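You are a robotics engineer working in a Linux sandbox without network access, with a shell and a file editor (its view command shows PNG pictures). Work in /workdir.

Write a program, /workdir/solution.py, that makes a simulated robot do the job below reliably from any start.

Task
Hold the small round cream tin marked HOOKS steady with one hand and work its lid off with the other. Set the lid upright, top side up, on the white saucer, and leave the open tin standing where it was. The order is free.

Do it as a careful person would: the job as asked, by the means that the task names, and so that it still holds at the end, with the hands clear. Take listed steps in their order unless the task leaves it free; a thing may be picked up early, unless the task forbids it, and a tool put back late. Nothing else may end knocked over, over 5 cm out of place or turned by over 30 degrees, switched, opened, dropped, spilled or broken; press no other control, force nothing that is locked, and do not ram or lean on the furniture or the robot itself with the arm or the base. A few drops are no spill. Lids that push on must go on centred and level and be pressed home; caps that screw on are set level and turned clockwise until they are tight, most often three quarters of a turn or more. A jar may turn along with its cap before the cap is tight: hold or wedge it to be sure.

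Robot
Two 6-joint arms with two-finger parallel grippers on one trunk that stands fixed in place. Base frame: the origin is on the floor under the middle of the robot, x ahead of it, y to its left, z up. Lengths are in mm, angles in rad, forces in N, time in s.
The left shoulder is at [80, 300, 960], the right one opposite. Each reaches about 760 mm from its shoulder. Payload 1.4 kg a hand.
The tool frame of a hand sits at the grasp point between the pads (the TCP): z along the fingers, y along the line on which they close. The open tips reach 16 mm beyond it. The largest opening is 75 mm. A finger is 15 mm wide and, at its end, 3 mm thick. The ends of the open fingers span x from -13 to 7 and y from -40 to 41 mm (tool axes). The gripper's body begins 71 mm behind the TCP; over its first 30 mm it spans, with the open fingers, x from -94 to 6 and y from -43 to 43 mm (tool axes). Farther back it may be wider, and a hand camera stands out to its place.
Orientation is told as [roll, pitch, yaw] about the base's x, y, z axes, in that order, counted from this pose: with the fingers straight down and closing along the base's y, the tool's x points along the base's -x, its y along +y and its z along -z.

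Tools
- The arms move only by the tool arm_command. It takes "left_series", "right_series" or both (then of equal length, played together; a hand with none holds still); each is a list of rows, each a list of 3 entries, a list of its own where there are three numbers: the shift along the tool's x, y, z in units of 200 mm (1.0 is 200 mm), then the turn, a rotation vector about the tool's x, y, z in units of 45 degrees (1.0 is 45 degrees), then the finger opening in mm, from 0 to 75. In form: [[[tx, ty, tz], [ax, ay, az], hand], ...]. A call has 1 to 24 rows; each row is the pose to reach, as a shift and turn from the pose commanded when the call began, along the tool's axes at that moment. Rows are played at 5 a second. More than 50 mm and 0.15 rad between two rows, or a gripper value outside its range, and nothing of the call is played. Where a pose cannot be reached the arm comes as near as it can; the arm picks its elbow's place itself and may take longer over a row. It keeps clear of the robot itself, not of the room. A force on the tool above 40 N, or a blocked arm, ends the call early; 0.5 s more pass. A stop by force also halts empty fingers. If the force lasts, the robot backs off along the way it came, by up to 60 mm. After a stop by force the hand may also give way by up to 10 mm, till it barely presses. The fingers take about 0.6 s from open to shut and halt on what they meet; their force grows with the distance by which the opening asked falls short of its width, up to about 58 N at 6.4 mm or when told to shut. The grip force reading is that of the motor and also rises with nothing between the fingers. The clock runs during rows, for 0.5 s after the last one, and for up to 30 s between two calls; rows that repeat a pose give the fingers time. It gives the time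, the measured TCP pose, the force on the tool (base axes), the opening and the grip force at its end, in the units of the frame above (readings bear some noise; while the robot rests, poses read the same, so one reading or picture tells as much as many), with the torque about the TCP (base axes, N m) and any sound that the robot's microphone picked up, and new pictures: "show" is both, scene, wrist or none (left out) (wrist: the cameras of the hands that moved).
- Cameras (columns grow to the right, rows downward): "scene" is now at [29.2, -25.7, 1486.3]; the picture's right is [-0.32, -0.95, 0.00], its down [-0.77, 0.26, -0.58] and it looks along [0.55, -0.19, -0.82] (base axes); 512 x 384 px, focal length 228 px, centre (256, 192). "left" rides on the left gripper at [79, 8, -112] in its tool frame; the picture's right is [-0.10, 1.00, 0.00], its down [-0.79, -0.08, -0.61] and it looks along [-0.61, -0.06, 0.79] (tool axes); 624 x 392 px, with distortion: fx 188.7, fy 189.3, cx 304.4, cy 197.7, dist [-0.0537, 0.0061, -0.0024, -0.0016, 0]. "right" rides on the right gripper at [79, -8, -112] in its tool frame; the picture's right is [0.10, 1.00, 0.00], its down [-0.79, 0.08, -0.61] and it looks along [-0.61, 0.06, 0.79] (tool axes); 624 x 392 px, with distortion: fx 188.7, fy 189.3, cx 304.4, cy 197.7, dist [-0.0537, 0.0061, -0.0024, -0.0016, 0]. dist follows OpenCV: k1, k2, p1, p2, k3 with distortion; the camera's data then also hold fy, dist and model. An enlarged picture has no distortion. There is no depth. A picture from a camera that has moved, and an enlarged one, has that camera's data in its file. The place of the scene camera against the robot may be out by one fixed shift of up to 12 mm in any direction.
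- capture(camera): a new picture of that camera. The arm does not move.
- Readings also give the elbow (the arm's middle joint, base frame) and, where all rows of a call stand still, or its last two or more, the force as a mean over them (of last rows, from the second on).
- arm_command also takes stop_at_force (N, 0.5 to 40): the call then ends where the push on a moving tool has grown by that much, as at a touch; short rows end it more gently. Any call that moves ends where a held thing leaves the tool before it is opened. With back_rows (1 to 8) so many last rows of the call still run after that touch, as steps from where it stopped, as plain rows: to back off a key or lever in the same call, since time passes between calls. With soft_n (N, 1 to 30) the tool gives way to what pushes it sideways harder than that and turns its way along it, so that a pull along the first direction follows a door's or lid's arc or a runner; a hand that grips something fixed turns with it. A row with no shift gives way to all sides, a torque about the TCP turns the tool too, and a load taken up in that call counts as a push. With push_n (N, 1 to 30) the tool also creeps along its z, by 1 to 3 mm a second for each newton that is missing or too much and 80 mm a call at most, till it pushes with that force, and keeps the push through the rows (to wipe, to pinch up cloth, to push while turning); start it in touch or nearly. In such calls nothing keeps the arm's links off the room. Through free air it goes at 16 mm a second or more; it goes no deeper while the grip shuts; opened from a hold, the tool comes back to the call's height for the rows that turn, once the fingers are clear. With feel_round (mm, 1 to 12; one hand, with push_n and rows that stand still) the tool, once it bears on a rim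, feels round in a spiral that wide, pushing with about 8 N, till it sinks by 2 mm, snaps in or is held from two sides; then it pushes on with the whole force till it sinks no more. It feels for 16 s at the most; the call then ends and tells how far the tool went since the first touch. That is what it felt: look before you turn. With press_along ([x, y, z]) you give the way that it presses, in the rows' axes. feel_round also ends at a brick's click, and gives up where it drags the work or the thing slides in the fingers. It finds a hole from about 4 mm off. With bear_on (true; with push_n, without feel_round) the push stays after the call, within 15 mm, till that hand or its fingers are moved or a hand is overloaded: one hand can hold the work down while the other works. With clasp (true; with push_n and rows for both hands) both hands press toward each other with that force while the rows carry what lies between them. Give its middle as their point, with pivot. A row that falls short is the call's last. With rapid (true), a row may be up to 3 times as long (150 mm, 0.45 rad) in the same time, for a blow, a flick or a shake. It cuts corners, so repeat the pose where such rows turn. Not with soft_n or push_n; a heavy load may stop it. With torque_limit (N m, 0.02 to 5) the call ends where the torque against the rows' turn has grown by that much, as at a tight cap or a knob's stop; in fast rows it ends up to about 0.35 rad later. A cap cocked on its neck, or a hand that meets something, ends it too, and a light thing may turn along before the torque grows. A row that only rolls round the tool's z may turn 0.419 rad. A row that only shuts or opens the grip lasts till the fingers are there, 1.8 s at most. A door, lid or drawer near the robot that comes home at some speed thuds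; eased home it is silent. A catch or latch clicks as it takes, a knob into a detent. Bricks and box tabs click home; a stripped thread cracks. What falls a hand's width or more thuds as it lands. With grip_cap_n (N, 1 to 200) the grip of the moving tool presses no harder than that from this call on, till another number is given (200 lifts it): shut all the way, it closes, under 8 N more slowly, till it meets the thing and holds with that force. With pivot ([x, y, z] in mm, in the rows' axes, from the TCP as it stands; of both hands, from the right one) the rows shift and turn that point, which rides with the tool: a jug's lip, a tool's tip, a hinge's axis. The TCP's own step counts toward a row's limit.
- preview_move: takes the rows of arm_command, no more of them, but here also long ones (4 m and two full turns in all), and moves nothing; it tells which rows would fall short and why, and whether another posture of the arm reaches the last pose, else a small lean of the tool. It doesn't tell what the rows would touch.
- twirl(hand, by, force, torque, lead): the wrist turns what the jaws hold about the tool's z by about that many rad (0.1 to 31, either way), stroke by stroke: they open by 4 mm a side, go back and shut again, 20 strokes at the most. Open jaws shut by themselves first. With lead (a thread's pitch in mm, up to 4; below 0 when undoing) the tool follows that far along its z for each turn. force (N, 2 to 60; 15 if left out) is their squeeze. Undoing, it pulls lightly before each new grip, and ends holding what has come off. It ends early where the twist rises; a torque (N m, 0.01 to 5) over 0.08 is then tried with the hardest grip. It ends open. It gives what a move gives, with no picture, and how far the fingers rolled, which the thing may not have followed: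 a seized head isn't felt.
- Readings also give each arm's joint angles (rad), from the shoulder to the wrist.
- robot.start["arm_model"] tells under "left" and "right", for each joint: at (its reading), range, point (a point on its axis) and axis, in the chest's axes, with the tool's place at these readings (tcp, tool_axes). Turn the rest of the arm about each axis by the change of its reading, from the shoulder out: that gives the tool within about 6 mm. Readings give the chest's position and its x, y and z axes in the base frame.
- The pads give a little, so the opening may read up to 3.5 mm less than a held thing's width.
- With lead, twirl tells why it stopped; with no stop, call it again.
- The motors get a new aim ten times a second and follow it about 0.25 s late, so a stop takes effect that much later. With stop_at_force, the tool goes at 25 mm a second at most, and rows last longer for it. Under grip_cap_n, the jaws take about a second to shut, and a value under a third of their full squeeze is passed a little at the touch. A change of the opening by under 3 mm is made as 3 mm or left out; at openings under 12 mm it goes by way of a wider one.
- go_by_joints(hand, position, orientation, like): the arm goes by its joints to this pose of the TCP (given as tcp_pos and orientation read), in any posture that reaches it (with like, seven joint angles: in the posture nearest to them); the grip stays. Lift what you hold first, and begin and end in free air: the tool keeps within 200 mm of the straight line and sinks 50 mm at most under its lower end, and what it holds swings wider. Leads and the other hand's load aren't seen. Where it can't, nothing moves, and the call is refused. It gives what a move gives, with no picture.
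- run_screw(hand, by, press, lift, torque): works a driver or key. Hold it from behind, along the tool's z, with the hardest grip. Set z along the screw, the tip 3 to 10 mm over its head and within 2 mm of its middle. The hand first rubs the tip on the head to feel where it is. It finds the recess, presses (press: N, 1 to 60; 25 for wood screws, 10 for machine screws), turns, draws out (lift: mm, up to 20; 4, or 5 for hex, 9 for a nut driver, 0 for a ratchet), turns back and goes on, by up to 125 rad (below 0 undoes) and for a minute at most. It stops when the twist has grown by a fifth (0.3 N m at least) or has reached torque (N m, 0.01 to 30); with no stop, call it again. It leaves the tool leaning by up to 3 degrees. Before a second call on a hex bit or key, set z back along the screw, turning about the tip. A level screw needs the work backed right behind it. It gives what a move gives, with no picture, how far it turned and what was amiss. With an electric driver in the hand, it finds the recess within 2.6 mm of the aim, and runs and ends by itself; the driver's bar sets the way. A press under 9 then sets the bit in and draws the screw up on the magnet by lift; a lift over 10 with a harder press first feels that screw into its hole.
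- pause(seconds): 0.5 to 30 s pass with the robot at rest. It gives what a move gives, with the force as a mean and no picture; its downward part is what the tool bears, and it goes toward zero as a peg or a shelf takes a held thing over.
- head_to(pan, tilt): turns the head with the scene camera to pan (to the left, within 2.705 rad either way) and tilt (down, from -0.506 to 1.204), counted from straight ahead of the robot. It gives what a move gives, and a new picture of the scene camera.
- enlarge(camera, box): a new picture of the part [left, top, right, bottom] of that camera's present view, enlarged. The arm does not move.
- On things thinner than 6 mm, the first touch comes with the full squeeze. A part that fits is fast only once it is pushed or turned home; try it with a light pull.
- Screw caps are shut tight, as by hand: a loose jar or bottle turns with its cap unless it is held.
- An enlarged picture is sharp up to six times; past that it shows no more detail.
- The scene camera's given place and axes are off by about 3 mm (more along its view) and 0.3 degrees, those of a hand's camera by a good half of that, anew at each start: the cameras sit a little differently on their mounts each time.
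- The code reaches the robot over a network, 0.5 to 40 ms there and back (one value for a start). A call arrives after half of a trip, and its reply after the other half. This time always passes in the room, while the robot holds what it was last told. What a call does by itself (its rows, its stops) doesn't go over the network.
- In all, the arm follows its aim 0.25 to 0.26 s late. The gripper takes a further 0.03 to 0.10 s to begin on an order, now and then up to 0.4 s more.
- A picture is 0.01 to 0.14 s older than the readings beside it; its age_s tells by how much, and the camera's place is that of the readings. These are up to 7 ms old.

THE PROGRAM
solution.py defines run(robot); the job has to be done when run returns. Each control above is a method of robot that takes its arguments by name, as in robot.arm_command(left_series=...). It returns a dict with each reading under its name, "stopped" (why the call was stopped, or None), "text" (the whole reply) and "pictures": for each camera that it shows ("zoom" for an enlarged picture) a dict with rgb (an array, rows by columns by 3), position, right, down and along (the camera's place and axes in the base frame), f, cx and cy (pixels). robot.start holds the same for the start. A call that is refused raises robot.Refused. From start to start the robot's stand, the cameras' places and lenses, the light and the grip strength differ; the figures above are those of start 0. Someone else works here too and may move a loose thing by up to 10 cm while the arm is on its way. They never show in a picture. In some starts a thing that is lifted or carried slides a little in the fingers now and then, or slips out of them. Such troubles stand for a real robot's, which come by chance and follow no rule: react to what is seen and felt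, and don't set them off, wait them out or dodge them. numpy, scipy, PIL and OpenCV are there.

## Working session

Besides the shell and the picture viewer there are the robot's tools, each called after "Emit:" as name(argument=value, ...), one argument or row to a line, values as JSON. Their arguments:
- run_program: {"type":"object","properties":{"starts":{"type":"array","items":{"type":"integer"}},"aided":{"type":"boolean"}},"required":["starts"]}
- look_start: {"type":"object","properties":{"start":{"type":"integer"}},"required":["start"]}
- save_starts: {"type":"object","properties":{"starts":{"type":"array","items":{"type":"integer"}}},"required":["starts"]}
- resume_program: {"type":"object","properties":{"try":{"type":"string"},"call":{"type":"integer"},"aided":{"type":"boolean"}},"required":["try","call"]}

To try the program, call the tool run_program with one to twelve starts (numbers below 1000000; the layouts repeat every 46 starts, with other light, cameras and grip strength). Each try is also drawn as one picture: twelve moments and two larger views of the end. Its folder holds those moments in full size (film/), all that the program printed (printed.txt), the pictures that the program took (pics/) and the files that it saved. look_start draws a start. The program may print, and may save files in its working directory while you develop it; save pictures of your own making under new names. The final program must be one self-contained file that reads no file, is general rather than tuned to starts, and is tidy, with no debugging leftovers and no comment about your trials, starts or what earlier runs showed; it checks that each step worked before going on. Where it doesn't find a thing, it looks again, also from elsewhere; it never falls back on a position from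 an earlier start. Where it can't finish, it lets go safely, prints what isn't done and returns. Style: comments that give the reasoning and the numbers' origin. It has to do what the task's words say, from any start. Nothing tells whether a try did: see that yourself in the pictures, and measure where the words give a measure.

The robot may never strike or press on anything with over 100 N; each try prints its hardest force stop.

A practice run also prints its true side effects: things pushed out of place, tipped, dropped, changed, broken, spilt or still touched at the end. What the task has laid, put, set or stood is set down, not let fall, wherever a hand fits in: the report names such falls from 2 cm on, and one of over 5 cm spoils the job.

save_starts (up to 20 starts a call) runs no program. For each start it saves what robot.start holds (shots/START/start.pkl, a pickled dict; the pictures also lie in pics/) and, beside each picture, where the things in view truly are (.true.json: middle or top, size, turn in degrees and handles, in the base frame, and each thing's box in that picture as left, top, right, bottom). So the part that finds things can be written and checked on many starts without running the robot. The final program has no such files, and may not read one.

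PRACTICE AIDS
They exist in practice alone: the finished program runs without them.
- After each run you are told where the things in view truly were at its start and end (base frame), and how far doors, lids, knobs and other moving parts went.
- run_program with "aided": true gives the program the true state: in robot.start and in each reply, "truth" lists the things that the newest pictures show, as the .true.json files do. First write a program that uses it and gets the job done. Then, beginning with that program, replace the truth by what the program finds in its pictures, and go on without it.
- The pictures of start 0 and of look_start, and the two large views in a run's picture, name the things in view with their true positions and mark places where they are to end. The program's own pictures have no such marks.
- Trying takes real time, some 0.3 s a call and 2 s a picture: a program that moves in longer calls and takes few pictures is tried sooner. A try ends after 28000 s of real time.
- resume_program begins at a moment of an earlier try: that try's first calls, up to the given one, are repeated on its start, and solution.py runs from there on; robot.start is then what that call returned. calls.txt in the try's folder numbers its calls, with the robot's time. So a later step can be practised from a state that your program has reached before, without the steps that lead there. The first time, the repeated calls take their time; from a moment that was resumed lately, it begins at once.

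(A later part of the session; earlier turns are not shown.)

```bash
cd /workdir && cat dbg.py && cat lg.sh && ls
```

```text
# ---- debugging hooks
import pickle, traceback
np.set_printoptions(precision=1,suppress=True,linewidth=200)
LOG=open('log.txt','w'); SHOTS=[]; STATE={}
def L(*a): print(*a,file=LOG); LOG.flush()
NAMES={v:k for k,v in list(globals().items()) if k in('CLOSED_TIN','OPEN_TIN','LID','TIN_TOP','SAUCER')}
class Spy:
    def __init__(s,r): s.r=r; s.start=r.start; s.Refused=r.Refused; s.n=0
    def __getattr__(s,k):
        def f(**kw):
            r=getattr(s.r,k)(**kw); s.n+=1; STATE['n']=s.n
            if 'time' in r: STATE['t']=r['time']
            if k=='enlarge': STATE['truth']=r.get('truth')
            x=[l for l in r['text'].split('\n') if not l.startswith(('left_','right_','chest','head pan','time:','left joints','right joints'))]
            if k in('arm_command','go_by_joints') and (x or r['stopped']): L('   !!',s.n,STATE.get('t'),r['stopped'],x)
            return r
        return f
def tru():
    return ' '.join(f"{t['name'][-6:]}{np.array(t['centre'])}y{t['yaw']:.0f}t{t['tilt']}" for t in STATE.get('truth') or [] if 'tin' in t['name'] or 'saucer' in t['name'])
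def st(r,h):
    p,R=r.pose(h); c,Rc=r.aim[h]
    return f"{h[0]} p={p} p-aim={p-c} rot={np.degrees(turn_vector(R@Rc.T))} F={np.array(r.reading[h+'_contact_force'])} w={r.width(h)} g={r.reading[h+'_grasp_force']}"
def wrap(o,name,after,before=None):
    f=o[name] if isinstance(o,dict) else getattr(o,name)
    def g(*a,**k):
        n=STATE.get('n',0)
        if before: before(*a,**k)
        try: r=f(*a,**k)
        except Setback as e: L('   xx',name,e); raise
        STATE['dn']=STATE.get('n',0)-n; after(r,*a,**k); return r
    if isinstance(o,dict): o[name]=g
    else: setattr(o,name,g)
def keep(r,pic,shape,guess,lean):
    SHOTS.append(dict(name=NAMES[shape],pic=pic,guess=tuple(guess),seen=tuple(r[0]),share=r[1],truth=STATE.get('truth'),t=STATE.get('t'),n=STATE['n'],search=STATE.get('search')))
    STATE['fit']=f"#{len(SHOTS)-1} {NAMES[shape]} {r[0].foot} ax{np.degrees(r[0].axis[:2])} q={r[1]:.2f}"
def keeps(r,pic,shape,near,half,by_colour):
    STATE['search']=dict(pic=pic,near=tuple(near),half=half,score=r[1])
    if r[1]<.37 or (r[1]<.55 and shape is SAUCER) or (r[1]<.45 and max(half)>=30):
        STATE['fit']=f"{NAMES[shape]} {r[0]}"
        if shape is not OPEN_TIN or pic['position'][2]<1300: keep((Seen(r[0],near.axis),0),pic,shape,near,0)
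wrap(globals(),'refine',keep); wrap(globals(),'search',keeps)
wrap(Rig,'look',lambda r,s,cam,*a,**k: L('  look',STATE['n'],cam,STATE.get('fit'),f"sc={STATE['search']['score']:.2f}",(GEO(s,cam,r) if cam!='scene' else '') if r else 'NONE','|',tru()))
wrap(Rig,'go',lambda r,s,h,p,R,*a,**k: L('  go',STATE['n'],STATE['t'],f"n={STATE['dn']} err={p-s.pose(h)[0]} {np.degrees(turn_vector(R@s.pose(h)[1].T))}",st(s,h)))
wrap(Rig,'jump',lambda r,s,h,*a: L('  jump',STATE['n'],st(s,h)))
wrap(Rig,'set_jaws',lambda r,s,h,*a: L('  jaws',STATE['n'],st(s,h)))
wrap(Rig,'calibrate',lambda r,s,h: L('calib',h,s.camera_error[h]))
def mv(r,s,goals,*a,**k):
    if STATE.get('v'): L('    mv',STATE['n'],' | '.join(st(s,h) for h in goals))
wrap(Rig,'move',mv)
def GEO(rig,h,thing):
    p,R=rig.pose(h); t=p+R@([6,0,16] if R[2,0]>0 else [-5,0,16]); f,a=thing; u=unit(R[:,2]-a*(R[:,2]@a))
    return f's={(f-t)@u:.1f} side={(f-t)@np.cross(a,u):.1f} h={(t-f)@a:.1f} th={-np.degrees(np.arcsin(R[:,2]@a)):.1f} roll={np.degrees(np.arcsin(R[:,1]@a)):.1f} w={rig.width(h)}'
wrap(Job,'take',lambda r,s,*a: L('  held',r[0].hand,f'az={r[0].azimuth:.0f}',GEO(s.rig,r[0].hand,r[1])))
for nm in ('take','set_down','pull_lid','release','lay_lid','carry_to','park','let_go','lower','fetch_tin','open_tin','move_lid','return_tin'):
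    def b(*a,nm=nm,**k): L(nm.upper(),STATE.get('n'),STATE.get('t'),[(round(float(x[1])),x[2]) for x in a[1:] if isinstance(x,Stance)]); STATE['v']=nm in('pull_lid','lower')
    def af(r,s,*a,nm=nm,**k):
        STATE['v']=False
        if nm=='pull_lid': print('pull calls',STATE['dn'])
    wrap(Job,nm,af,b)
def sq(r,s,h,grip):
    L('  SQ',h,NAMES[grip.shape],r,s.rig.width(h))
    if not r: print('regrip',h,NAMES[grip.shape],s.rig.width(h))
wrap(Job,'squeeze',sq)
wrap(globals(),'label_azimuth',lambda r,p,t,a: L('  label',r,a))
wrap(Job,'close_in',lambda r,s,st_,*a: L('  CLOSE',f'az={st_.azimuth:.1f} p={st_.pitch} short={r[1]:.1f}'))
_run=run
def run(robot):
    try: _run(Spy(robot))
    except Exception as e: L(traceback.format_exc()); print('EXC',repr(e))
    finally: pickle.dump(SHOTS,open('shots.pkl','wb'))
#!/bin/bash
# short view of a log: lg.sh RUN [from] [to]
sed -n "${2:-1},${3:-9999}p" runs/$1/log.txt | grep -v "look [0-9]* scene\|^  jump\|^PARK" | sed -e 's/ saucer\[[^]]*\]y-*[0-9]*t[0-9]*//' -e 's/p=\[[^]]*\] p-aim/pa/' -e 's/rot=\[[^]]*\] //' -e 's/CLOSED_TIN/CT/' -e 's/  */ /g' | cut -c1-${W:-230}
anaD.py
anaE.py
anaF.py
anaG.py
closes.py
dbg.py
exp.py
expA.py
expB.py
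expC.py
expD.py
facet.py
falsefit.py
fits.py
fk2.py
fk3.py
fr.py
geo.py
geo2.py
geo3.py
kin.py
lg.sh
lib.py
lib2.py
mont.py
pics
rowsD.pkl
runs
shots
show.py
sol.py
sol_v1.py
sol_v2.py
sol_v3.py
solution.py
start0
t1.py
t2.py
t3.py
t4.py
t5.py
t6.py
t7.py
t8.py
t9.py
tab.py
tone.py
vis.py
```

```bash
cd /workdir && sed -n 330,378p sol.py && cat sol.py dbg.py > solution.py
```

```text
                self.aim[hand] = poses[-1]
            self.reading = self.robot.arm_command(**series)
            if self.reading['stopped'] or 'out of reach' in self.reading['text']:
                self.aim.update({hand: self.pose(hand) for hand in goals})
                raise Setback(f"a move ended early ({self.reading['stopped'] or 'out of reach'})")

    def insist(self, hand, pose, step=30.0, hold=0):
        for _ in range(3):
            try:
                return self.move({hand: pose}, step, hold)
            except Setback:
                pass

    def set_jaws(self, hand, opening):
        self.opening[hand] = opening
        self.insist(hand, self.aim[hand], hold=4)

    def nudge(self, hand, position, axes):
        (now, now_axes), (aim, aim_axes) = self.pose(hand), self.aim[hand]
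        jacobian = self.kinematics(hand, self.joints(hand))[2]
        missing = np.linalg.solve(jacobian, np.r_[position - now, turn_vector(axes @ now_axes.T)])
        lead = np.linalg.solve(jacobian, np.r_[aim - now, turn_vector(aim_axes @ now_axes.T)])
        matters = np.abs(missing) * np.maximum(np.linalg.norm(jacobian[:3], axis=0), 100) > 0.5
        stuck = matters & (np.sign(missing) * lead < 0.5 * FRICTION)
        change = jacobian @ (missing + np.where(stuck, np.sign(missing) * 0.7 * FRICTION, lead))
        self.move({hand: (now + change[:3], turn(change[3:]) @ now_axes)})

    def go(self, hand, position, axes, step=12.0, tolerance=4.0):
        self.move({hand: (position, axes)}, step)
        for _ in range(5):
            now, now_axes = self.pose(hand)
            if np.linalg.norm(np.r_[position - now, 50 * turn_vector(axes @ now_axes.T)]) < tolerance:
                break
            self.nudge(hand, position, axes)

    def strain(self, rises, rest):
        goals = {}
        for hand, rise in rises.items():
            (now, now_axes), (aim, aim_axes) = self.pose(hand), self.aim[hand]
            drift = (rest[hand][0] - now) * [1, 1, 0]
            goals[hand] = aim + 0.8 * drift + rise * UP, turn(0.8 * turn_vector(rest[hand][1] @ now_axes.T)) @ aim_axes
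        self.move(goals, 8)

    def jump(self, hand, position, axes):
        orientation = Rotation.from_matrix(axes @ np.diag([-1.0, 1, -1])).as_euler('xyz')
        stopped = self.robot.go_by_joints(hand=hand, position=position.tolist(), orientation=orientation.tolist(),
                                          like=self.joints(hand).tolist())['stopped']
        self.reading = self.robot.pause(seconds=1.0)
        self.aim[hand] = self.pose(hand) if stopped else (position, axes)
```

Emit:
run_program(
  starts=[1,2,3,5,14,15],
  aided=true,
)

```text
start 1: the program ran to its end; ended at 191 s after 230 calls; force stops 0; side effects: none; picture: runs/025_start1/film.png
truly, at the start (base frame, mm): tin middle [670.0, -100.0, 886.0], turned -90.0 degrees; pink-rimmed saucer middle [630.0, -300.0, 868.0], turned -90.0 degrees; tin lid middle [670.0, -100.0, 908.0], turned -90.0 degrees; marker pen middle [780.0, -410.0, 869.0], turned -82.0 degrees; contents card middle [805.0, -270.0, 860.0], turned -90.0 degrees; rabbit figurine middle [809.0, 371.0, 910.0], turned 160.0 degrees; rubber stamp middle [790.0, -120.0, 898.0], turned -90.0 degrees; wrapped bundle middle [830.0, 250.0, 888.0], turned -80.0 degrees
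truly, at the end (base frame, mm): tin middle [674.0, -98.0, 886.0], turned -90.0 degrees; tin lid middle [618.0, -294.0, 876.0], turned -142.0 degrees; pink-rimmed saucer middle [630.0, -300.0, 868.0], turned -90.0 degrees; marker pen middle [780.0, -410.0, 869.0], turned -82.0 degrees; teacup middle [811.0, 481.0, 891.0], turned 110.0 degrees; rabbit figurine middle [809.0, 371.0, 910.0], turned 160.0 degrees; teacup middle [819.0, 579.0, 891.0], turned -70.0 degrees; contents card middle [805.0, -270.0, 860.0], turned -90.0 degrees; hardware pouch middle [850.0, -568.0, 865.0]; wrapped bundle middle [830.0, 250.0, 888.0], turned -80.0 degrees; packing tape roll middle [890.0, -420.0, 884.0], turned -90.0 degrees
truly, parts that move: parcel scale tare key slides from 0 (shut) to 3 (open) mm: -0 at the start, -0 to -0 on the way, -0 at the end; label dial turns from 0 (shut) to 180 (open) degrees: 0 at the start, 0 to 0 on the way, 0 at the end; label printer switch turns from 0 (shut) to 50 (open) degrees: -0 at the start, -0 to -0 on the way, -0 at the end
pull calls 7
setback: the right camera does not see the lid where it should be
setback: the right camera does not see the lid where it should be
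done

start 2: the program ran to its end; ended at 305 s after 380 calls; force stops 0; side effects: none; picture: runs/025_start2/film.png
truly, at the start (base frame, mm): tin middle [670.0, -50.0, 886.0], turned -90.0 degrees; pink-rimmed saucer middle [630.0, -250.0, 868.0], turned -90.0 degrees; tin lid middle [670.0, -50.0, 908.0], turned -90.0 degrees; marker pen middle [780.0, -360.0, 869.0], turned -82.0 degrees; contents card middle [805.0, -220.0, 860.0], turned -90.0 degrees; rabbit figurine middle [809.0, 421.0, 910.0], turned 160.0 degrees; wrapped bundle middle [830.0, 300.0, 888.0], turned -80.0 degrees
truly, at the end (base frame, mm): tin middle [541.0, 18.0, 886.0], turned -70.0 degrees; pink-rimmed saucer middle [630.0, -250.0, 868.0], turned -90.0 degrees; tin lid middle [763.0, -362.0, 866.0], turned 117.0 degrees; rabbit figurine middle [809.0, 421.0, 910.0], turned 160.0 degrees; teacup middle [811.0, 531.0, 891.0], turned 110.0 degrees; marker pen middle [815.0, -355.0, 868.0], turned -81.0 degrees; teacup middle [819.0, 629.0, 891.0], turned -70.0 degrees; hardware pouch middle [850.0, -518.0, 865.0]; wrapped bundle middle [830.0, 300.0, 888.0], turned -80.0 degrees; contents card middle [805.0, -220.0, 860.0], turned -90.0 degrees; packing tape roll middle [890.0, -370.0, 884.0], turned -90.0 degrees
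truly, parts that move: parcel scale tare key slides from 0 (shut) to 3 (open) mm: -0 at the start, -0 to -0 on the way, -0 at the end; label dial turns from 0 (shut) to 180 (open) degrees: 0 at the start, 0 to 0 on the way, 0 at the end; label printer print key slides from 0 (shut) to 3 (open) mm: -0 at the start, -0 to -0 on the way, -0 at the end; label printer switch turns from 0 (shut) to 50 (open) degrees: -0 at the start, -0 to -0 on the way, -0 at the end
regrip right CLOSED_TIN 70.0
regrip right CLOSED_TIN 70.2
regrip right CLOSED_TIN 71.7
regrip right CLOSED_TIN 70.2
regrip right CLOSED_TIN 71.1
regrip right CLOSED_TIN 70.6
setback: the right hand gets no firm grip on the tin
regrip right CLOSED_TIN 72.6
pull calls 6
setback: a move ended early (stopped in row 3 (right hand): the held thing left the tool; the commanded pose is now the measured one)
regrip right LID 71.5
setback: the right hand gets no firm grip on the lid
setback: no hand reaches there with the lid
setback: no hand reaches there with the lid
not done: set the lid on the saucer, put the tin back

start 3: the program ran to its end; ended at 339 s after 417 calls; force stops 0; side effects: none; picture: runs/025_start3/film.png
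truly, at the start (base frame, mm): tin middle [670.0, 0.0, 886.0], turned -90.0 degrees; pink-rimmed saucer middle [630.0, -200.0, 868.0], turned -90.0 degrees; marker pen middle [780.0, -310.0, 869.0], turned -82.0 degrees; tin lid middle [670.0, 0.0, 908.0], turned -90.0 degrees; contents card middle [805.0, -170.0, 860.0], turned -90.0 degrees; wrapped bundle middle [830.0, 350.0, 888.0], turned -80.0 degrees; rabbit figurine middle [809.0, 471.0, 910.0], turned 160.0 degrees
truly, at the end (base frame, mm): tin middle [675.0, 6.0, 886.0], turned -131.0 degrees; pink-rimmed saucer middle [630.0, -200.0, 868.0], turned -90.0 degrees; tin lid middle [635.0, -197.0, 875.0], turned -180.0 degrees; rabbit figurine middle [809.0, 471.0, 910.0], turned 160.0 degrees; teacup middle [811.0, 581.0, 891.0], turned 110.0 degrees; marker pen middle [780.0, -310.0, 869.0], turned -82.0 degrees; wrapped bundle middle [830.0, 350.0, 888.0], turned -80.0 degrees; hardware pouch middle [850.0, -468.0, 865.0]; teacup middle [819.0, 679.0, 891.0], turned -70.0 degrees
truly, parts that move: parcel scale tare key slides from 0 (shut) to 3 (open) mm: -0 at the start, -0 to -0 on the way, -0 at the end; label dial turns from 0 (shut) to 180 (open) degrees: 0 at the start, 0 to 0 on the way, 0 at the end; label printer print key slides from 0 (shut) to 3 (open) mm: -0 at the start, -0 to -0 on the way, -0 at the end; label printer switch turns from 0 (shut) to 50 (open) degrees: -0 at the start, -0 to -0 on the way, -0 at the end
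regrip right CLOSED_TIN 72.5
regrip right CLOSED_TIN 72.2
regrip right CLOSED_TIN 72.2
regrip right CLOSED_TIN 71.4
regrip right CLOSED_TIN 70.7
setback: the right hand gets no firm grip on the tin
pull calls 6
setback: the right camera does not see the lid where it should be
pull calls 6
done

start 5: the program ran to its end; ended at 150 s after 195 calls; force stops 0; side effects: none; picture: runs/025_start5/film.png
truly, at the start (base frame, mm): tin middle [670.0, -50.0, 886.0], turned -90.0 degrees; pink-rimmed saucer middle [630.0, -250.0, 868.0], turned -90.0 degrees; tin lid middle [670.0, -50.0, 908.0], turned -90.0 degrees; marker pen middle [780.0, -360.0, 869.0], turned -82.0 degrees; contents card middle [805.0, -220.0, 860.0], turned -90.0 degrees; rabbit figurine middle [809.0, 421.0, 910.0], turned 160.0 degrees; wrapped bundle middle [830.0, 300.0, 888.0], turned -80.0 degrees
truly, at the end (base frame, mm): tin middle [733.0, -16.0, 886.0], turned -78.0 degrees; pink-rimmed saucer middle [630.0, -250.0, 868.0], turned -90.0 degrees; marker pen middle [780.0, -360.0, 869.0], turned -82.0 degrees; rabbit figurine middle [809.0, 421.0, 910.0], turned 160.0 degrees; teacup middle [811.0, 531.0, 891.0], turned 110.0 degrees; teacup middle [819.0, 629.0, 891.0], turned -70.0 degrees; hardware pouch middle [850.0, -518.0, 865.0]; wrapped bundle middle [830.0, 300.0, 888.0], turned -80.0 degrees; contents card middle [805.0, -220.0, 860.0], turned -90.0 degrees; packing tape roll middle [890.0, -370.0, 884.0], turned -90.0 degrees
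truly, parts that move: parcel scale tare key slides from 0 (shut) to 3 (open) mm: -0 at the start, -0 to -0 on the way, -0 at the end; label dial turns from 0 (shut) to 180 (open) degrees: 0 at the start, 0 to 0 on the way, 0 at the end; label printer print key slides from 0 (shut) to 3 (open) mm: -0 at the start, -0 to -0 on the way, -0 at the end
regrip right CLOSED_TIN 70.8
regrip right CLOSED_TIN 70.5
regrip right CLOSED_TIN 72.2
regrip right CLOSED_TIN 72.5
regrip right CLOSED_TIN 71.0
regrip right CLOSED_TIN 71.5
setback: the right hand gets no firm grip on the tin
regrip right CLOSED_TIN 72.0
setback: the right hand gets no firm grip on the tin
setback: no hand reaches there with the tin
setback: no hand reaches there with the tin
not done: open the tin, set the lid on the saucer, put the tin back

start 14: the program ran to its end; ended at 112 s after 149 calls; force stops 0; side effects: none; picture: runs/025_start14/film.png
truly, at the start (base frame, mm): tin middle [670.0, -50.0, 886.0], turned -90.0 degrees; pink-rimmed saucer middle [630.0, -250.0, 868.0], turned -90.0 degrees; tin lid middle [670.0, -50.0, 908.0], turned -90.0 degrees; marker pen middle [780.0, -360.0, 869.0], turned -82.0 degrees; contents card middle [805.0, -220.0, 860.0], turned -90.0 degrees; rabbit figurine middle [809.0, 421.0, 910.0], turned 160.0 degrees; wrapped bundle middle [830.0, 300.0, 888.0], turned -80.0 degrees
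truly, at the end (base frame, mm): tin middle [743.0, -22.0, 886.0], turned -143.0 degrees; pink-rimmed saucer middle [630.0, -250.0, 868.0], turned -90.0 degrees; marker pen middle [780.0, -360.0, 869.0], turned -82.0 degrees; rabbit figurine middle [809.0, 421.0, 910.0], turned 160.0 degrees; teacup middle [811.0, 531.0, 891.0], turned 110.0 degrees; teacup middle [819.0, 629.0, 891.0], turned -70.0 degrees; hardware pouch middle [850.0, -518.0, 865.0]; wrapped bundle middle [830.0, 300.0, 888.0], turned -80.0 degrees; contents card middle [805.0, -220.0, 860.0], turned -90.0 degrees; packing tape roll middle [890.0, -370.0, 884.0], turned -90.0 degrees
truly, parts that move: parcel scale tare key slides from 0 (shut) to 3 (open) mm: -0 at the start, -0 to -0 on the way, -0 at the end; label dial turns from 0 (shut) to 180 (open) degrees: 0 at the start, 0 to 0 on the way, 0 at the end; label printer print key slides from 0 (shut) to 3 (open) mm: -0 at the start, -0 to -0 on the way, -0 at the end
regrip right CLOSED_TIN 70.6
regrip right CLOSED_TIN 72.5
regrip right CLOSED_TIN 70.3
regrip right CLOSED_TIN 70.6
regrip right CLOSED_TIN 70.3
regrip right CLOSED_TIN 71.0
setback: the right hand gets no firm grip on the tin
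setback: no hand reaches there with the tin
setback: no hand reaches there with the tin
setback: no hand reaches there with the tin
not done: open the tin, set the lid on the saucer, put the tin back

start 15: the program ran to its end; ended at 164 s after 198 calls; force stops 0; side effects: none; picture: runs/025_start15/film.png
truly, at the start (base frame, mm): tin middle [670.0, 0.0, 886.0], turned -90.0 degrees; pink-rimmed saucer middle [630.0, -200.0, 868.0], turned -90.0 degrees; marker pen middle [780.0, -310.0, 869.0], turned -82.0 degrees; tin lid middle [670.0, 0.0, 908.0], turned -90.0 degrees; contents card middle [805.0, -170.0, 860.0], turned -90.0 degrees; wrapped bundle middle [830.0, 350.0, 888.0], turned -80.0 degrees; rabbit figurine middle [809.0, 471.0, 910.0], turned 160.0 degrees
truly, at the end (base frame, mm): tin middle [672.0, 5.0, 886.0], turned -90.0 degrees; pink-rimmed saucer middle [630.0, -200.0, 868.0], turned -90.0 degrees; tin lid middle [634.0, -197.0, 875.0], turned -123.0 degrees; rabbit figurine middle [809.0, 471.0, 910.0], turned 160.0 degrees; teacup middle [811.0, 581.0, 891.0], turned 110.0 degrees; marker pen middle [780.0, -310.0, 869.0], turned -82.0 degrees; wrapped bundle middle [830.0, 350.0, 888.0], turned -80.0 degrees; hardware pouch middle [850.0, -468.0, 865.0]; teacup middle [819.0, 679.0, 891.0], turned -70.0 degrees
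truly, parts that move: parcel scale tare key slides from 0 (shut) to 3 (open) mm: -0 at the start, -0 to -0 on the way, -0 at the end; label dial turns from 0 (shut) to 180 (open) degrees: 0 at the start, 0 to 0 on the way, 0 at the end; label printer print key slides from 0 (shut) to 3 (open) mm: -0 at the start, -0 to -0 on the way, -0 at the end; label printer switch turns from 0 (shut) to 50 (open) degrees: -0 at the start, -0 to -0 on the way, -0 at the end
pull calls 7
done
```

```bash
cd /workdir && for s in 2 3 5 14; do echo == $s; ./lg.sh 025_start$s | grep -n "label\|CLOSE\|SQ\|held\|xx\|TAKE\|jaws" | cut -c1-150 | head -60; done
```

```text
== 2
4:TAKE 12 6.6 [(22, 40)]
8: label -4.0413956224283325 22.05860437757167
15: CLOSE az=21.7 p=40 short=8.9
16: jaws 32 r pa=[0.6 0.9 4.8] F=[-5.2 -1.7 -0.8] w=70.0 g=49.7
17: SQ right CT False 70.0
18: jaws 33 r pa=[0.6 0.9 4.8] F=[-4.5 -1.4 -0.7] w=75.0 g=0.1
21: label -5.5413956224283325 22.05860437757167
28: CLOSE az=20.2 p=40 short=8.5
29: !! 50 35.7 stopped in row 5 (right hand): the held thing left the tool; the commanded pose is now the measured one ['stopped in row 5 (right hand)
30: xx move a move ended early (stopped in row 5 (right hand): the held thing left the tool; the commanded pose is now the measured one)
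31: jaws 51 r pa=[ 1.7 -2.4 5.8] F=[-4. -3.5 -0.7] w=70.2 g=52.2
32: SQ right CT False 70.2
33: jaws 52 r pa=[ 1.7 -2.2 5.8] F=[ 0.5 -1.2 0.4] w=75.0 g=0.1
36: label -7.5413956224283325 22.05860437757167
43: CLOSE az=25.2 p=40 short=9.3
44: jaws 69 r pa=[ 2. -0.6 7.2] F=[-0.7 -2. 0.4] w=71.7 g=12.0
45: SQ right CT False 71.7
46: jaws 70 r pa=[ 1.4 -0.7 5. ] F=[3.7 0.6 0.2] w=74.8 g=0.1
49: label -2.5413956224283325 22.05860437757167
55: CLOSE az=30.2 p=37 short=10.6
56: jaws 86 r pa=[-0.6 -0.4 6.4] F=[-8. -2.6 -1.9] w=70.2 g=19.0
57: SQ right CT False 70.2
58: jaws 87 r pa=[-0.7 0.1 6.5] F=[-1.4 -1.1 0.1] w=75.0 g=0.0
61: label 2.9586043775716675 22.05860437757167
67: CLOSE az=21.7 p=34 short=10.0
68: jaws 103 r pa=[-0. 2.2 8.4] F=[0.6 1.7 1.4] w=71.1 g=11.3
69: SQ right CT False 71.1
70: jaws 104 r pa=[-0.9 2.1 3.6] F=[3.4 0.6 0.4] w=75.0 g=0.0
73: label -5.5413956224283325 22.05860437757167
79: CLOSE az=13.2 p=31 short=10.5
80: jaws 120 r pa=[0.5 2.2 7.2] F=[-0.4 0.8 0.5] w=70.6 g=21.3
81: SQ right CT False 70.6
82: jaws 121 r pa=[0.4 2.3 7. ] F=[-1.2 -0.1 1. ] w=75.0 g=0.0
85: xx take the right hand gets no firm grip on the tin
86: xx take the right hand gets no firm grip on the tin
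87: xx fetch_tin the right hand gets no firm grip on the tin
90: jaws 126 r pa=[-1.7 -1.1 -1.6] F=[-4.4 -3.3 -1.3] w=75.0 g=0.1
92:TAKE 136 101.2 [(22, 28)]
96: label -12.61664065355934 21.98335934644066
102: CLOSE az=13.1 p=28 short=9.5
103: jaws 154 r pa=[-1.5 1.7 7.1] F=[-7.5 -3.1 0.1] w=72.6 g=17.3
104: SQ right CT False 72.6
105: jaws 155 r pa=[-1.4 1.6 7.1] F=[-0.2 0.5 1.6] w=75.0 g=0.0
108: label -14.11664065355934 21.98335934644066
114: CLOSE az=11.6 p=28 short=8.8
115: jaws 173 r pa=[1.1 3.9 8. ] F=[0.7 0.2 0.6] w=72.8 g=23.0
116: jaws 174 r pa=[2. 4.2 8.2] F=[7.4 2.8 1.6] w=72.4 g=54.8
117: SQ right CT True 72.4
119: held right az=12 s=10.0 side=-0.7 h=45.2 th=26.9 roll=0.2 w=72.4
134: jaws 188 r pa=[-0.7 1.4 0.7] F=[ 2.1 0.2 -0.1] w=75.0 g=0.1
137:TAKE 199 155.7 [(-91, 50)]
148: CLOSE az=-91.0 p=50 short=-1.4
149: jaws 221 l pa=[0.5 0.2 4.1] F=[-2.3 1.3 0.9] w=64.9 g=33.3
150: jaws 222 l pa=[0.5 0.2 4. ] F=[-5.8 1.9 0.1] w=64.7 g=56.6
151: SQ left CT True 64.7
153: held left az=-91 s=-1.2 side=-0.8 h=15.9 th=50.0 roll=0.1 w=64.7
154:TAKE 223 175.0 [(69, 40)]
158: label 15.399999999999999 69
165: CLOSE az=66.8 p=40 short=8.5
166: jaws 243 r pa=[-5.7 -6.6 -1.4] F=[-6.5 -3.9 -0.4] w=73.0 g=23.4
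== 3
4:TAKE 12 6.7 [(25, 37)]
8: label -3.7345442952540466 25.365455704745955
15: CLOSE az=22.0 p=37 short=8.5
16: jaws 31 r pa=[-0.7 0.1 6.1] F=[-4.7 -1.9 -0.2] w=72.5 g=15.3
17: SQ right CT False 72.5
18: jaws 32 r pa=[-0.7 0.1 6.1] F=[-4.4 -2.3 0.4] w=72.5 g=15.4
21: label -4.734544295254047 25.365455704745955
28: CLOSE az=21.0 p=37 short=9.1
29: jaws 48 r pa=[0.9 2.7 7.8] F=[-0.2 1.1 0.8] w=72.9 g=11.1
30: jaws 49 r pa=[1.1 2.7 7.9] F=[-4.2 -2. 0. ] w=72.2 g=44.4
31: SQ right CT False 72.2
32: jaws 50 r pa=[0.7 2.6 6.2] F=[-1. -0.3 0.6] w=75.1 g=0.1
35: label -6.234544295254047 25.365455704745955
41: CLOSE az=26.5 p=34 short=9.3
42: jaws 66 r pa=[-0.4 0.4 6.4] F=[-5. -1.7 0.2] w=72.2 g=11.1
43: SQ right CT False 72.2
44: jaws 67 r pa=[-0.2 0.3 6.4] F=[-5.7 -2.3 -0.4] w=75.1 g=0.1
47: label -2.7345442952540466 25.365455704745955
52: CLOSE az=30.0 p=34 short=12.8
53: jaws 84 r pa=[ 2.2 -2.7 9.6] F=[-1.8 -1.7 1. ] w=75.1 g=0.0
56: label -6.734544295254047 25.365455704745955
61: CLOSE az=12.0 p=31 short=11.8
62: jaws 97 r pa=[-1.4 1.3 5.9] F=[-7.5 -3.7 0.1] w=71.4 g=3.1
63: SQ right CT False 71.4
64: jaws 98 r pa=[-1.3 1.1 5.7] F=[0.3 1. 0.9] w=74.4 g=0.0
67: label -10.234544295254047 25.365455704745955
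73: CLOSE az=8.5 p=28 short=11.9
74: jaws 118 r pa=[-1.5 2.6 5.9] F=[-4.7 -2.1 0.5] w=70.7 g=6.7
75: SQ right CT False 70.7
76: jaws 119 r pa=[-1.1 2.3 5.8] F=[-4.9 -2.4 0.3] w=74.7 g=0.0
79: xx take the right hand gets no firm grip on the tin
80: xx take the right hand gets no firm grip on the tin
81: xx fetch_tin the right hand gets no firm grip on the tin
84: jaws 125 r pa=[ 0. 0.3 -0.2] F=[1.8 1.3 0.3] w=74.7 g=0.0
86:TAKE 135 101.4 [(25, 31)]
90: label -16.351937157719306 25.248062842280696
96: CLOSE az=35.1 p=28 short=9.8
97: jaws 152 r pa=[ 0.7 -0.7 5.2] F=[-1.8 0.3 0.8] w=72.9 g=19.0
98: jaws 153 r pa=[ 0.7 -0.4 5.2] F=[-2. -1.4 0.8] w=72.5 g=45.1
99: SQ right CT True 72.5
101: held right az=35 s=10.8 side=-0.6 h=45.7 th=27.7 roll=-0.0 w=72.5
116: jaws 168 r pa=[ 0.3 -0.4 0.4] F=[-0.1 -0.4 0.3] w=75.1 g=0.1
119:TAKE 179 140.9 [(-91, 50)]
130: CLOSE az=-91.0 p=50 short=-0.7
131: jaws 201 l pa=[1.2 1.9 5.3] F=[-1.9 1.1 0.5] w=65.9 g=29.6
132: jaws 202 l pa=[1.2 1.9 5.3] F=[-0.7 1. 1.1] w=65.5 g=57.8
133: SQ left CT True 65.5
135: held left az=-91 s=3.0 side=1.3 h=16.7 th=49.9 roll=-0.2 w=65.5
136:TAKE 203 159.4 [(69, 40)]
140: label -15.600000000000001 69
148: CLOSE az=61.5 p=40 short=8.1
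149: jaws 224 r pa=[ -6.1 -10.4 -0.8] F=[-6.7 -5.2 0.4] w=74.0 g=24.2
150: jaws 225 r pa=[ -5.8 -10.3 -0.9] F=[-4. -4. 1.3] w=73.6 g=57.6
151: SQ right CT True 73.6
153: held right az=62 s=8.0 side=-0.6 h=43.2 th=40.8 roll=0.6 w=73.6
179: jaws 246 r pa=[ 0.7 -0.4 0.9] F=[-2.2 0.8 -0.9] w=75.1 g=0.1
181: jaws 250 l pa=[ 0.1 0. -0.4] F=[ 3.9 -0.2 1.5] w=75.1 g=0.1
183:TAKE 263 210.1 [(33, 40)]
189: xx take the right camera does not see the lid where it should be
190: xx take the right camera does not see the lid where it should be
== 5
4:TAKE 12 6.6 [(22, 40)]
8: label 0.4962299333893725 21.596229933389374
15: CLOSE az=26.2 p=40 short=8.8
16: !! 32 24.3 stopped in row 5 (right hand): the held thing left the tool; the commanded pose is now the measured one ['stopped in row 5 (right hand)
17: xx move a move ended early (stopped in row 5 (right hand): the held thing left the tool; the commanded pose is now the measured one)
18: jaws 33 r pa=[1.8 0.1 7. ] F=[3.3 0.6 1.8] w=70.8 g=53.3
19: SQ right CT False 70.8
20: jaws 34 r pa=[ 1.7 -0.1 6.8] F=[-2.2 -1.6 0.9] w=75.0 g=0.1
23: label -1.0037700666106275 21.596229933389374
30: CLOSE az=24.7 p=40 short=8.5
31: !! 54 40.2 stopped in row 4 (right hand): the held thing left the tool; the commanded pose is now the measured one ['stopped in row 4 (right hand)
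32: xx move a move ended early (stopped in row 4 (right hand): the held thing left the tool; the commanded pose is now the measured one)
33: jaws 55 r pa=[ 2.9 -0.5 6.6] F=[-0.9 -0.6 1. ] w=70.5 g=52.1
34: SQ right CT False 70.5
35: jaws 56 r pa=[ 2.9 -0.5 6.5] F=[-1.2 -0.5 0.1] w=75.0 g=0.1
38: label -3.0037700666106275 21.596229933389374
44: CLOSE az=29.7 p=37 short=9.5
45: jaws 74 r pa=[ 0.7 -1.3 6.1] F=[-8.1 -2.8 0.1] w=72.2 g=7.4
46: SQ right CT False 72.2
47: jaws 75 r pa=[ 0.9 -1.6 6.2] F=[-7. -3.3 -1.1] w=75.0 g=0.1
50: label 1.9962299333893725 21.596229933389374
56: CLOSE az=34.7 p=37 short=9.5
57: jaws 90 r pa=[ 2.3 -2.8 6.5] F=[ 3.5 -0.1 2.2] w=72.5 g=8.0
58: SQ right CT False 72.5
59: jaws 91 r pa=[ 2.3 -2.8 6.5] F=[2.5 0.1 2.3] w=72.5 g=7.9
62: label 6.4962299333893725 21.596229933389374
67: CLOSE az=25.2 p=37 short=11.8
68: jaws 105 r pa=[-0.1 0.2 5.7] F=[-0.7 0.4 0.7] w=71.0 g=0.0
69: SQ right CT False 71.0
70: jaws 106 r pa=[-0.3 0.6 5.7] F=[-5. -1.9 -0.7] w=75.0 g=0.1
73: label 12.996229933389372 21.596229933389374
79: CLOSE az=6.0 p=31 short=11.6
80: jaws 121 r pa=[-0.5 2.4 7.3] F=[-8. -3.6 -0.9] w=71.5 g=2.9
81: SQ right CT False 71.5
82: jaws 122 r pa=[-0.3 2.5 7.5] F=[ 0.1 -0.2 1. ] w=74.5 g=0.1
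85: xx take the right hand gets no firm grip on the tin
86: xx take the right hand gets no firm grip on the tin
87: xx fetch_tin the right hand gets no firm grip on the tin
90: jaws 129 r pa=[-0.2 -0.4 -1.7] F=[2.9 1.9 0.5] w=74.5 g=0.1
92:TAKE 139 105.7 [(22, 28)]
96: label 9.468188824176302 22.068188824176307
101: CLOSE az=9.5 p=28 short=11.0
102: jaws 155 r pa=[0.4 1.3 6.9] F=[-8.7 -3.2 -0.1] w=74.5 g=0.2
105: label 13.968188824176302 22.068188824176307
111: CLOSE az=14.0 p=28 short=9.9
112: jaws 172 r pa=[0.3 1.7 9.6] F=[-8.7 -4.1 0.1] w=72.0 g=8.4
113: SQ right CT False 72.0
114: jaws 173 r pa=[0.5 1.7 8.3] F=[-8.2 -4. 0.3] w=75.0 g=0.1
117: label 12.968188824176302 22.068188824176307
118: label 12.968188824176302 22.068188824176307
119: label 12.968188824176302 22.068188824176307
120: label 12.968188824176302 22.068188824176307
121: xx take the right hand gets no firm grip on the tin
122: xx take the right hand gets no firm grip on the tin
123: xx fetch_tin the right hand gets no firm grip on the tin
126: jaws 179 r pa=[ 0.2 -0.3 0.2] F=[-0.8 -0.6 -0.8] w=75.0 g=0.1
128: xx fetch_tin no hand reaches there with the tin
131: xx fetch_tin no hand reaches there with the tin
== 14
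4:TAKE 12 6.6 [(21, 40)]
8: label -1.2274467351346985 21.372553264865306
15: CLOSE az=24.5 p=40 short=8.1
16: !! 31 22.4 stopped in row 3 (right hand): the held thing left the tool; the commanded pose is now the measured one ['stopped in row 3 (right hand)
17: xx move a move ended early (stopped in row 3 (right hand): the held thing left the tool; the commanded pose is now the measured one)
18: jaws 32 r pa=[1.5 0.7 6.1] F=[-0.2 -0.8 0.6] w=70.6 g=47.6
19: SQ right CT False 70.6
20: jaws 33 r pa=[0.6 0.3 5.1] F=[-5.5 -2.6 -0.3] w=75.0 g=0.0
23: label -3.2274467351346985 21.372553264865306
29: CLOSE az=22.5 p=40 short=8.7
30: jaws 48 r pa=[-0.3 0.2 4.2] F=[ 0.4 -0.5 1.4] w=72.5 g=16.6
31: SQ right CT False 72.5
32: jaws 49 r pa=[-0.3 0.4 4.2] F=[-1.7 -0.8 1. ] w=75.0 g=0.0
35: label -5.7274467351346985 21.372553264865306
41: CLOSE az=27.0 p=37 short=9.2
42: !! 68 49.9 stopped in row 4 (right hand): the held thing left the tool; the commanded pose is now the measured one ['stopped in row 4 (right hand)
43: xx move a move ended early (stopped in row 4 (right hand): the held thing left the tool; the commanded pose is now the measured one)
44: jaws 69 r pa=[ 1.4 -0.4 6.5] F=[ 0.4 -0.8 1.1] w=70.3 g=45.1
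45: SQ right CT False 70.3
46: jaws 70 r pa=[ 1.1 -0.5 5.3] F=[-7.5 -2.5 -0.5] w=75.0 g=0.0
49: label -1.2274467351346985 21.372553264865306
54: CLOSE az=31.5 p=34 short=11.1
55: !! 85 63.5 stopped in row 4 (right hand): the held thing left the tool; the commanded pose is now the measured one ['stopped in row 4 (right hand)
56: xx move a move ended early (stopped in row 4 (right hand): the held thing left the tool; the commanded pose is now the measured one)
57: jaws 86 r pa=[ 1.8 -0.5 5.9] F=[1.2 0.8 0.9] w=70.6 g=6.3
58: SQ right CT False 70.6
59: jaws 87 r pa=[ 1.5 -0.8 4.3] F=[2.8 0.9 1.3] w=74.5 g=0.0
62: label 2.2725532648653015 21.372553264865306
67: CLOSE az=21.0 p=34 short=10.3
68: jaws 101 r pa=[-0.3 1.2 4.2] F=[-2.1 -1. 0.1] w=70.3 g=13.2
69: SQ right CT False 70.3
70: jaws 102 r pa=[-0.2 1.1 4.2] F=[-3. -1. -0.2] w=75.0 g=0.1
73: label -5.2274467351346985 21.372553264865306
79: CLOSE az=13.5 p=31 short=10.5
80: jaws 121 r pa=[-0.5 0.3 7.3] F=[-6.3 -3.4 0.7] w=71.0 g=0.2
81: SQ right CT False 71.0
82: jaws 122 r pa=[-0.6 0.4 7.6] F=[1.1 0.7 0.6] w=75.0 g=0.0
85: xx take the right hand gets no firm grip on the tin
86: xx take the right hand gets no firm grip on the tin
87: xx fetch_tin the right hand gets no firm grip on the tin
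90: jaws 127 r pa=[ 0.3 -0.4 -1.4] F=[-3.2 -1.8 0.2] w=75.0 g=0.1
92: xx fetch_tin no hand reaches there with the tin
95: xx fetch_tin no hand reaches there with the tin
98: xx fetch_tin no hand reaches there with the tin
```

```bash
cd /workdir && W=250 ./lg.sh 025_start2 | sed -n 4,36p; echo; W=250 ./lg.sh 025_start14 | sed -n 8,35p
```

```text
TAKE 12 6.6 [(22, 40)]
 look 15 right #2 CT [672.7 -47.3 867.1] ax[-0.2 -3.3] q=0.91 sc=0.54 s=79.3 side=-0.4 h=93.6 th=42.2 roll=-2.7 w=75.0 | tin[670. -50. 886.]y-90t0 in lid[670. -50. 908.]y-90t0
 go 17 13.8 n=2 err=[0.8 0.7 1.4] [ 0.1 -0.3 0. ] r pa=[-3.3 0.9 1.6] F=[-7.3 -2.5 -1.1] w=75.0 g=0.2
 look 18 right #3 CT [671.8 -46.5 866.2] ax[ 0. -3.4] q=0.90 sc=0.72 s=59.7 side=1.5 h=72.4 th=40.2 roll=-0.2 w=75.0 | tin[670. -50. 886.]y-90t0 in lid[670. -50. 908.]y-90t0
 label -4.0413956224283325 22.05860437757167
 go 20 16.1 n=2 err=[-0.3 0.4 -0.9] [ 0.1 0.3 -0. ] r pa=[-0.2 -1.1 5.6] F=[-3.7 -1.9 -0.9] w=75.0 g=0.2
 look 21 right #4 CT [669.8 -43.1 866.2] ax[-0.2 -3.3] q=0.86 sc=0.72 s=27.0 side=4.4 h=50.2 th=39.9 roll=-0.0 w=75.0 | tin[670. -50. 886.]y-90t0 in lid[670. -50. 908.]y-90t0
 look 24 right #5 CT [669. -43. 865.4] ax[-0.1 -3.4] q=0.88 sc=0.62 s=14.7 side=-0.8 h=47.2 th=39.9 roll=-0.0 w=75.0 | tin[670. -50. 886.]y-90t0 in lid[670. -50. 908.]y-90t0
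 look 27 right #6 CT [669.4 -42.1 865.9] ax[-0.2 -3.5] q=0.84 sc=0.61 s=8.8 side=-0.3 h=44.9 th=40.2 roll=-0.1 w=75.0 | tin[671. -50. 886.]y-90t0 in lid[671. -50. 908.]y-90t0
 look 29 right #7 CT [670.8 -42.9 865.6] ax[-0.1 -3.5] q=0.84 sc=0.67 s=8.7 side=-0.8 h=45.0 th=40.2 roll=0.0 w=75.0 | tin[671. -49. 886.]y-90t0 in lid[671. -49. 908.]y-90t0
 look 31 right #8 CT [673.4 -41.9 865.4] ax[-0.1 -3.5] q=0.83 sc=0.62 s=8.9 side=-0.9 h=45.6 th=40.2 roll=0.0 w=75.0 | tin[674. -48. 886.]y-91t0 in lid[674. -48. 908.]y-91t0
 CLOSE az=21.7 p=40 short=8.9
 jaws 32 r pa=[0.6 0.9 4.8] F=[-5.2 -1.7 -0.8] w=70.0 g=49.7
 SQ right CT False 70.0
 jaws 33 r pa=[0.6 0.9 4.8] F=[-4.5 -1.4 -0.7] w=75.0 g=0.1
 go 35 27.0 n=2 err=[ 0.4 -0.8 2.4] [ 0. -0.1 0.1] r pa=[-1.6 1.6 -9.7] F=[12.4 4. 0.5] w=75.0 g=0.0
 look 36 right #9 CT [680.6 -39.9 867.7] ax[-0.2 -3.5] q=0.68 sc=0.55 s=39.6 side=-1.4 h=48.4 th=40.2 roll=0.0 w=75.0 | tin[680. -44. 886.]y-92t0 in lid[680. -44. 908.]y-92t0
 label -5.5413956224283325 22.05860437757167
 go 38 29.0 n=2 err=[-0.8 0.8 -0.7] [ 0. 0.1 -0.2] r pa=[ 2.6 -1.1 10.4] F=[-3.5 -1.1 1.3] w=75.0 g=0.1
 look 39 right #10 CT [679.9 -38.1 866. ] ax[-0.2 -3.4] q=0.92 sc=0.72 s=27.4 side=2.9 h=51.6 th=39.9 roll=0.1 w=75.0 | tin[680. -44. 886.]y-92t0 in lid[680. -44. 908.]y-92t0
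 look 42 right #11 CT [679.4 -37. 865.6] ax[-0.2 -3.4] q=0.85 sc=0.69 s=14.7 side=0.9 h=48.9 th=39.8 roll=-0.1 w=75.0 | tin[680. -45. 886.]y-92t0 in lid[680. -45. 908.]y-92t0
 look 45 right #12 CT [679.9 -37. 865.6] ax[-0.2 -3.5] q=0.84 sc=0.66 s=9.2 side=-0.3 h=47.4 th=39.7 roll=0.1 w=75.0 | tin[681. -45. 886.]y-93t0 in lid[681. -45. 908.]y-93t0
 look 47 right #13 CT [680.7 -36.4 865.5] ax[-0.2 -3.5] q=0.87 sc=0.66 s=8.5 side=-0.3 h=45.2 th=39.9 roll=0.1 w=75.0 | tin[682. -44. 886.]y-93t0 in lid[682. -44. 908.]y-93t0
 look 49 right #14 CT [683.8 -35.1 865.6] ax[-0.2 -3.5] q=0.83 sc=0.64 s=8.5 side=-0.1 h=45.3 th=40.4 roll=-0.0 w=75.0 | tin[685. -43. 886.]y-93t0 in lid[685. -43. 908.]y-93t0
 CLOSE az=20.2 p=40 short=8.5
 !! 50 35.7 stopped in row 5 (right hand): the held thing left the tool; the commanded pose is now the measured one ['stopped in row 5 (right hand): the held thing left the tool; the commanded pose is now the measured one']
 xx move a move ended early (stopped in row 5 (right hand): the held thing left the tool; the commanded pose is now the measured one)
 jaws 51 r pa=[ 1.7 -2.4 5.8] F=[-4. -3.5 -0.7] w=70.2 g=52.2
 SQ right CT False 70.2
 jaws 52 r pa=[ 1.7 -2.2 5.8] F=[ 0.5 -1.2 0.4] w=75.0 g=0.1
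 go 54 41.1 n=2 err=[-0.2 1.4 2.6] [ 0. -0.1 0.2] r pa=[ -0.1 -1.4 -10.8] F=[-3.5 -2.1 -2.4] w=75.0 g=0.1
 look 55 right #15 CT [691.5 -35.2 867.1] ax[-0.2 -3.5] q=0.70 sc=0.55 s=39.5 side=-0.9 h=49.0 th=40.2 roll=-0.0 w=75.0 | tin[691. -40. 886.]y-93t0 in lid[691. -40. 908.]y-93t0
 label -7.5413956224283325 22.05860437757167

 label -1.2274467351346985 21.372553264865306
 go 19 15.3 n=2 err=[-0.7 -0.6 -0.6] [ 0.1 0.2 -0.1] r pa=[-0.6 1. 3.8] F=[-10.5 -4.2 -2.2] w=75.0 g=0.0
 look 20 right #4 CT [674.2 -52.6 855.7] ax[0.5 1.8] q=0.90 sc=0.71 s=27.5 side=-2.6 h=48.3 th=40.0 roll=-0.2 w=75.0 | tin[670. -50. 886.]y-90t0 in lid[670. -50. 908.]y-90t0
 look 23 right #5 CT [674.5 -52.6 855.7] ax[0.5 1.7] q=0.85 sc=0.73 s=16.4 side=-0.1 h=46.0 th=40.3 roll=-0.2 w=75.0 | tin[670. -50. 886.]y-90t0 in lid[670. -50. 908.]y-90t0
 look 26 right #6 CT [673.5 -49.3 856.2] ax[0.6 1.7] q=0.85 sc=0.60 s=8.2 side=-0.2 h=45.3 th=39.7 roll=0.2 w=75.0 | tin[670. -50. 886.]y-90t0 in lid[670. -50. 908.]y-90t0
 look 28 right #7 CT [675. -48.8 856.2] ax[0.5 1.7] q=0.79 sc=0.64 s=8.3 side=-0.6 h=45.7 th=39.9 roll=-0.1 w=75.0 | tin[672. -49. 886.]y-90t0 in lid[672. -49. 908.]y-90t0
 look 30 right #8 CT [678.2 -47.3 856. ] ax[0.5 1.7] q=0.79 sc=0.68 s=8.2 side=-0.3 h=45.5 th=40.2 roll=-0.0 w=75.0 | tin[675. -48. 886.]y-91t0 in lid[675. -48. 908.]y-91t0
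 CLOSE az=24.5 p=40 short=8.1
 !! 31 22.4 stopped in row 3 (right hand): the held thing left the tool; the commanded pose is now the measured one ['stopped in row 3 (right hand): the held thing left the tool; the commanded pose is now the measured one']
 xx move a move ended early (stopped in row 3 (right hand): the held thing left the tool; the commanded pose is now the measured one)
 jaws 32 r pa=[1.5 0.7 6.1] F=[-0.2 -0.8 0.6] w=70.6 g=47.6
 SQ right CT False 70.6
 jaws 33 r pa=[0.6 0.3 5.1] F=[-5.5 -2.6 -0.3] w=75.0 g=0.0
 go 35 27.4 n=2 err=[0.8 0.3 3.2] [ 0.3 -0.3 -0.1] r pa=[ 0.5 0.2 -10.4] F=[ 5.3 2.6 -0.4] w=75.0 g=0.1
 look 36 right #9 CT [683.4 -45.8 856.3] ax[0.5 1.7] q=0.90 sc=0.67 s=38.2 side=-0.9 h=49.4 th=40.4 roll=-0.2 w=75.0 | tin[680. -45. 886.]y-92t0 in lid[680. -45. 908.]y-92t0
 label -3.2274467351346985 21.372553264865306
 go 38 29.3 n=2 err=[-0. -0.4 -1.7] [-0.2 0.3 -0.1] r pa=[-0.4 -1.3 7. ] F=[-6.8 -4. 2.4] w=75.0 g=0.0
 look 39 right #10 CT [683. -44.9 854.7] ax[0.6 1.8] q=0.89 sc=0.73 s=27.9 side=0.6 h=52.3 th=39.5 roll=0.2 w=75.0 | tin[680. -45. 886.]y-92t0 in lid[680. -45. 908.]y-92t0
 look 42 right #11 CT [683.2 -44.6 855.9] ax[0.5 1.8] q=0.95 sc=0.69 s=15.5 side=-0.7 h=45.6 th=39.9 roll=-0.1 w=75.0 | tin[680. -45. 886.]y-92t0 in lid[680. -45. 908.]y-92t0
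 look 45 right #12 CT [683.9 -44.1 856.3] ax[0.5 1.8] q=0.82 sc=0.63 s=9.1 side=-0.6 h=48.2 th=40.0 roll=-0.1 w=75.0 | tin[681. -44. 886.]y-91t0 in lid[681. -44. 908.]y-91t0
 look 47 right #13 CT [687. -41.4 856.1] ax[0.5 1.8] q=0.82 sc=0.63 s=8.7 side=-0.4 h=49.1 th=39.5 roll=0.2 w=75.0 | tin[683. -42. 886.]y-91t0 in lid[683. -42. 908.]y-91t0
 CLOSE az=22.5 p=40 short=8.7
 jaws 48 r pa=[-0.3 0.2 4.2] F=[ 0.4 -0.5 1.4] w=72.5 g=16.6
 SQ right CT False 72.5
 jaws 49 r pa=[-0.3 0.4 4.2] F=[-1.7 -0.8 1. ] w=75.0 g=0.0
 go 52 39.8 n=3 err=[-0.5 -1. -1.2] [-0. 0.3 -0.1] r pa=[ -1.7 -1.4 -12.8] F=[13.3 4.8 -0.2] w=75.0 g=0.1
 look 53 right #14 CT [688.9 -40.2 857.7] ax[0.3 1.7] q=0.90 sc=0.69 s=33.1 side=-0.4 h=52.8 th=39.9 roll=-0.2 w=75.0 | tin[686. -41. 886.]y-94t0 in lid[686. -41. 908.]y-94t0
 label -5.7274467351346985 21.372553264865306
```

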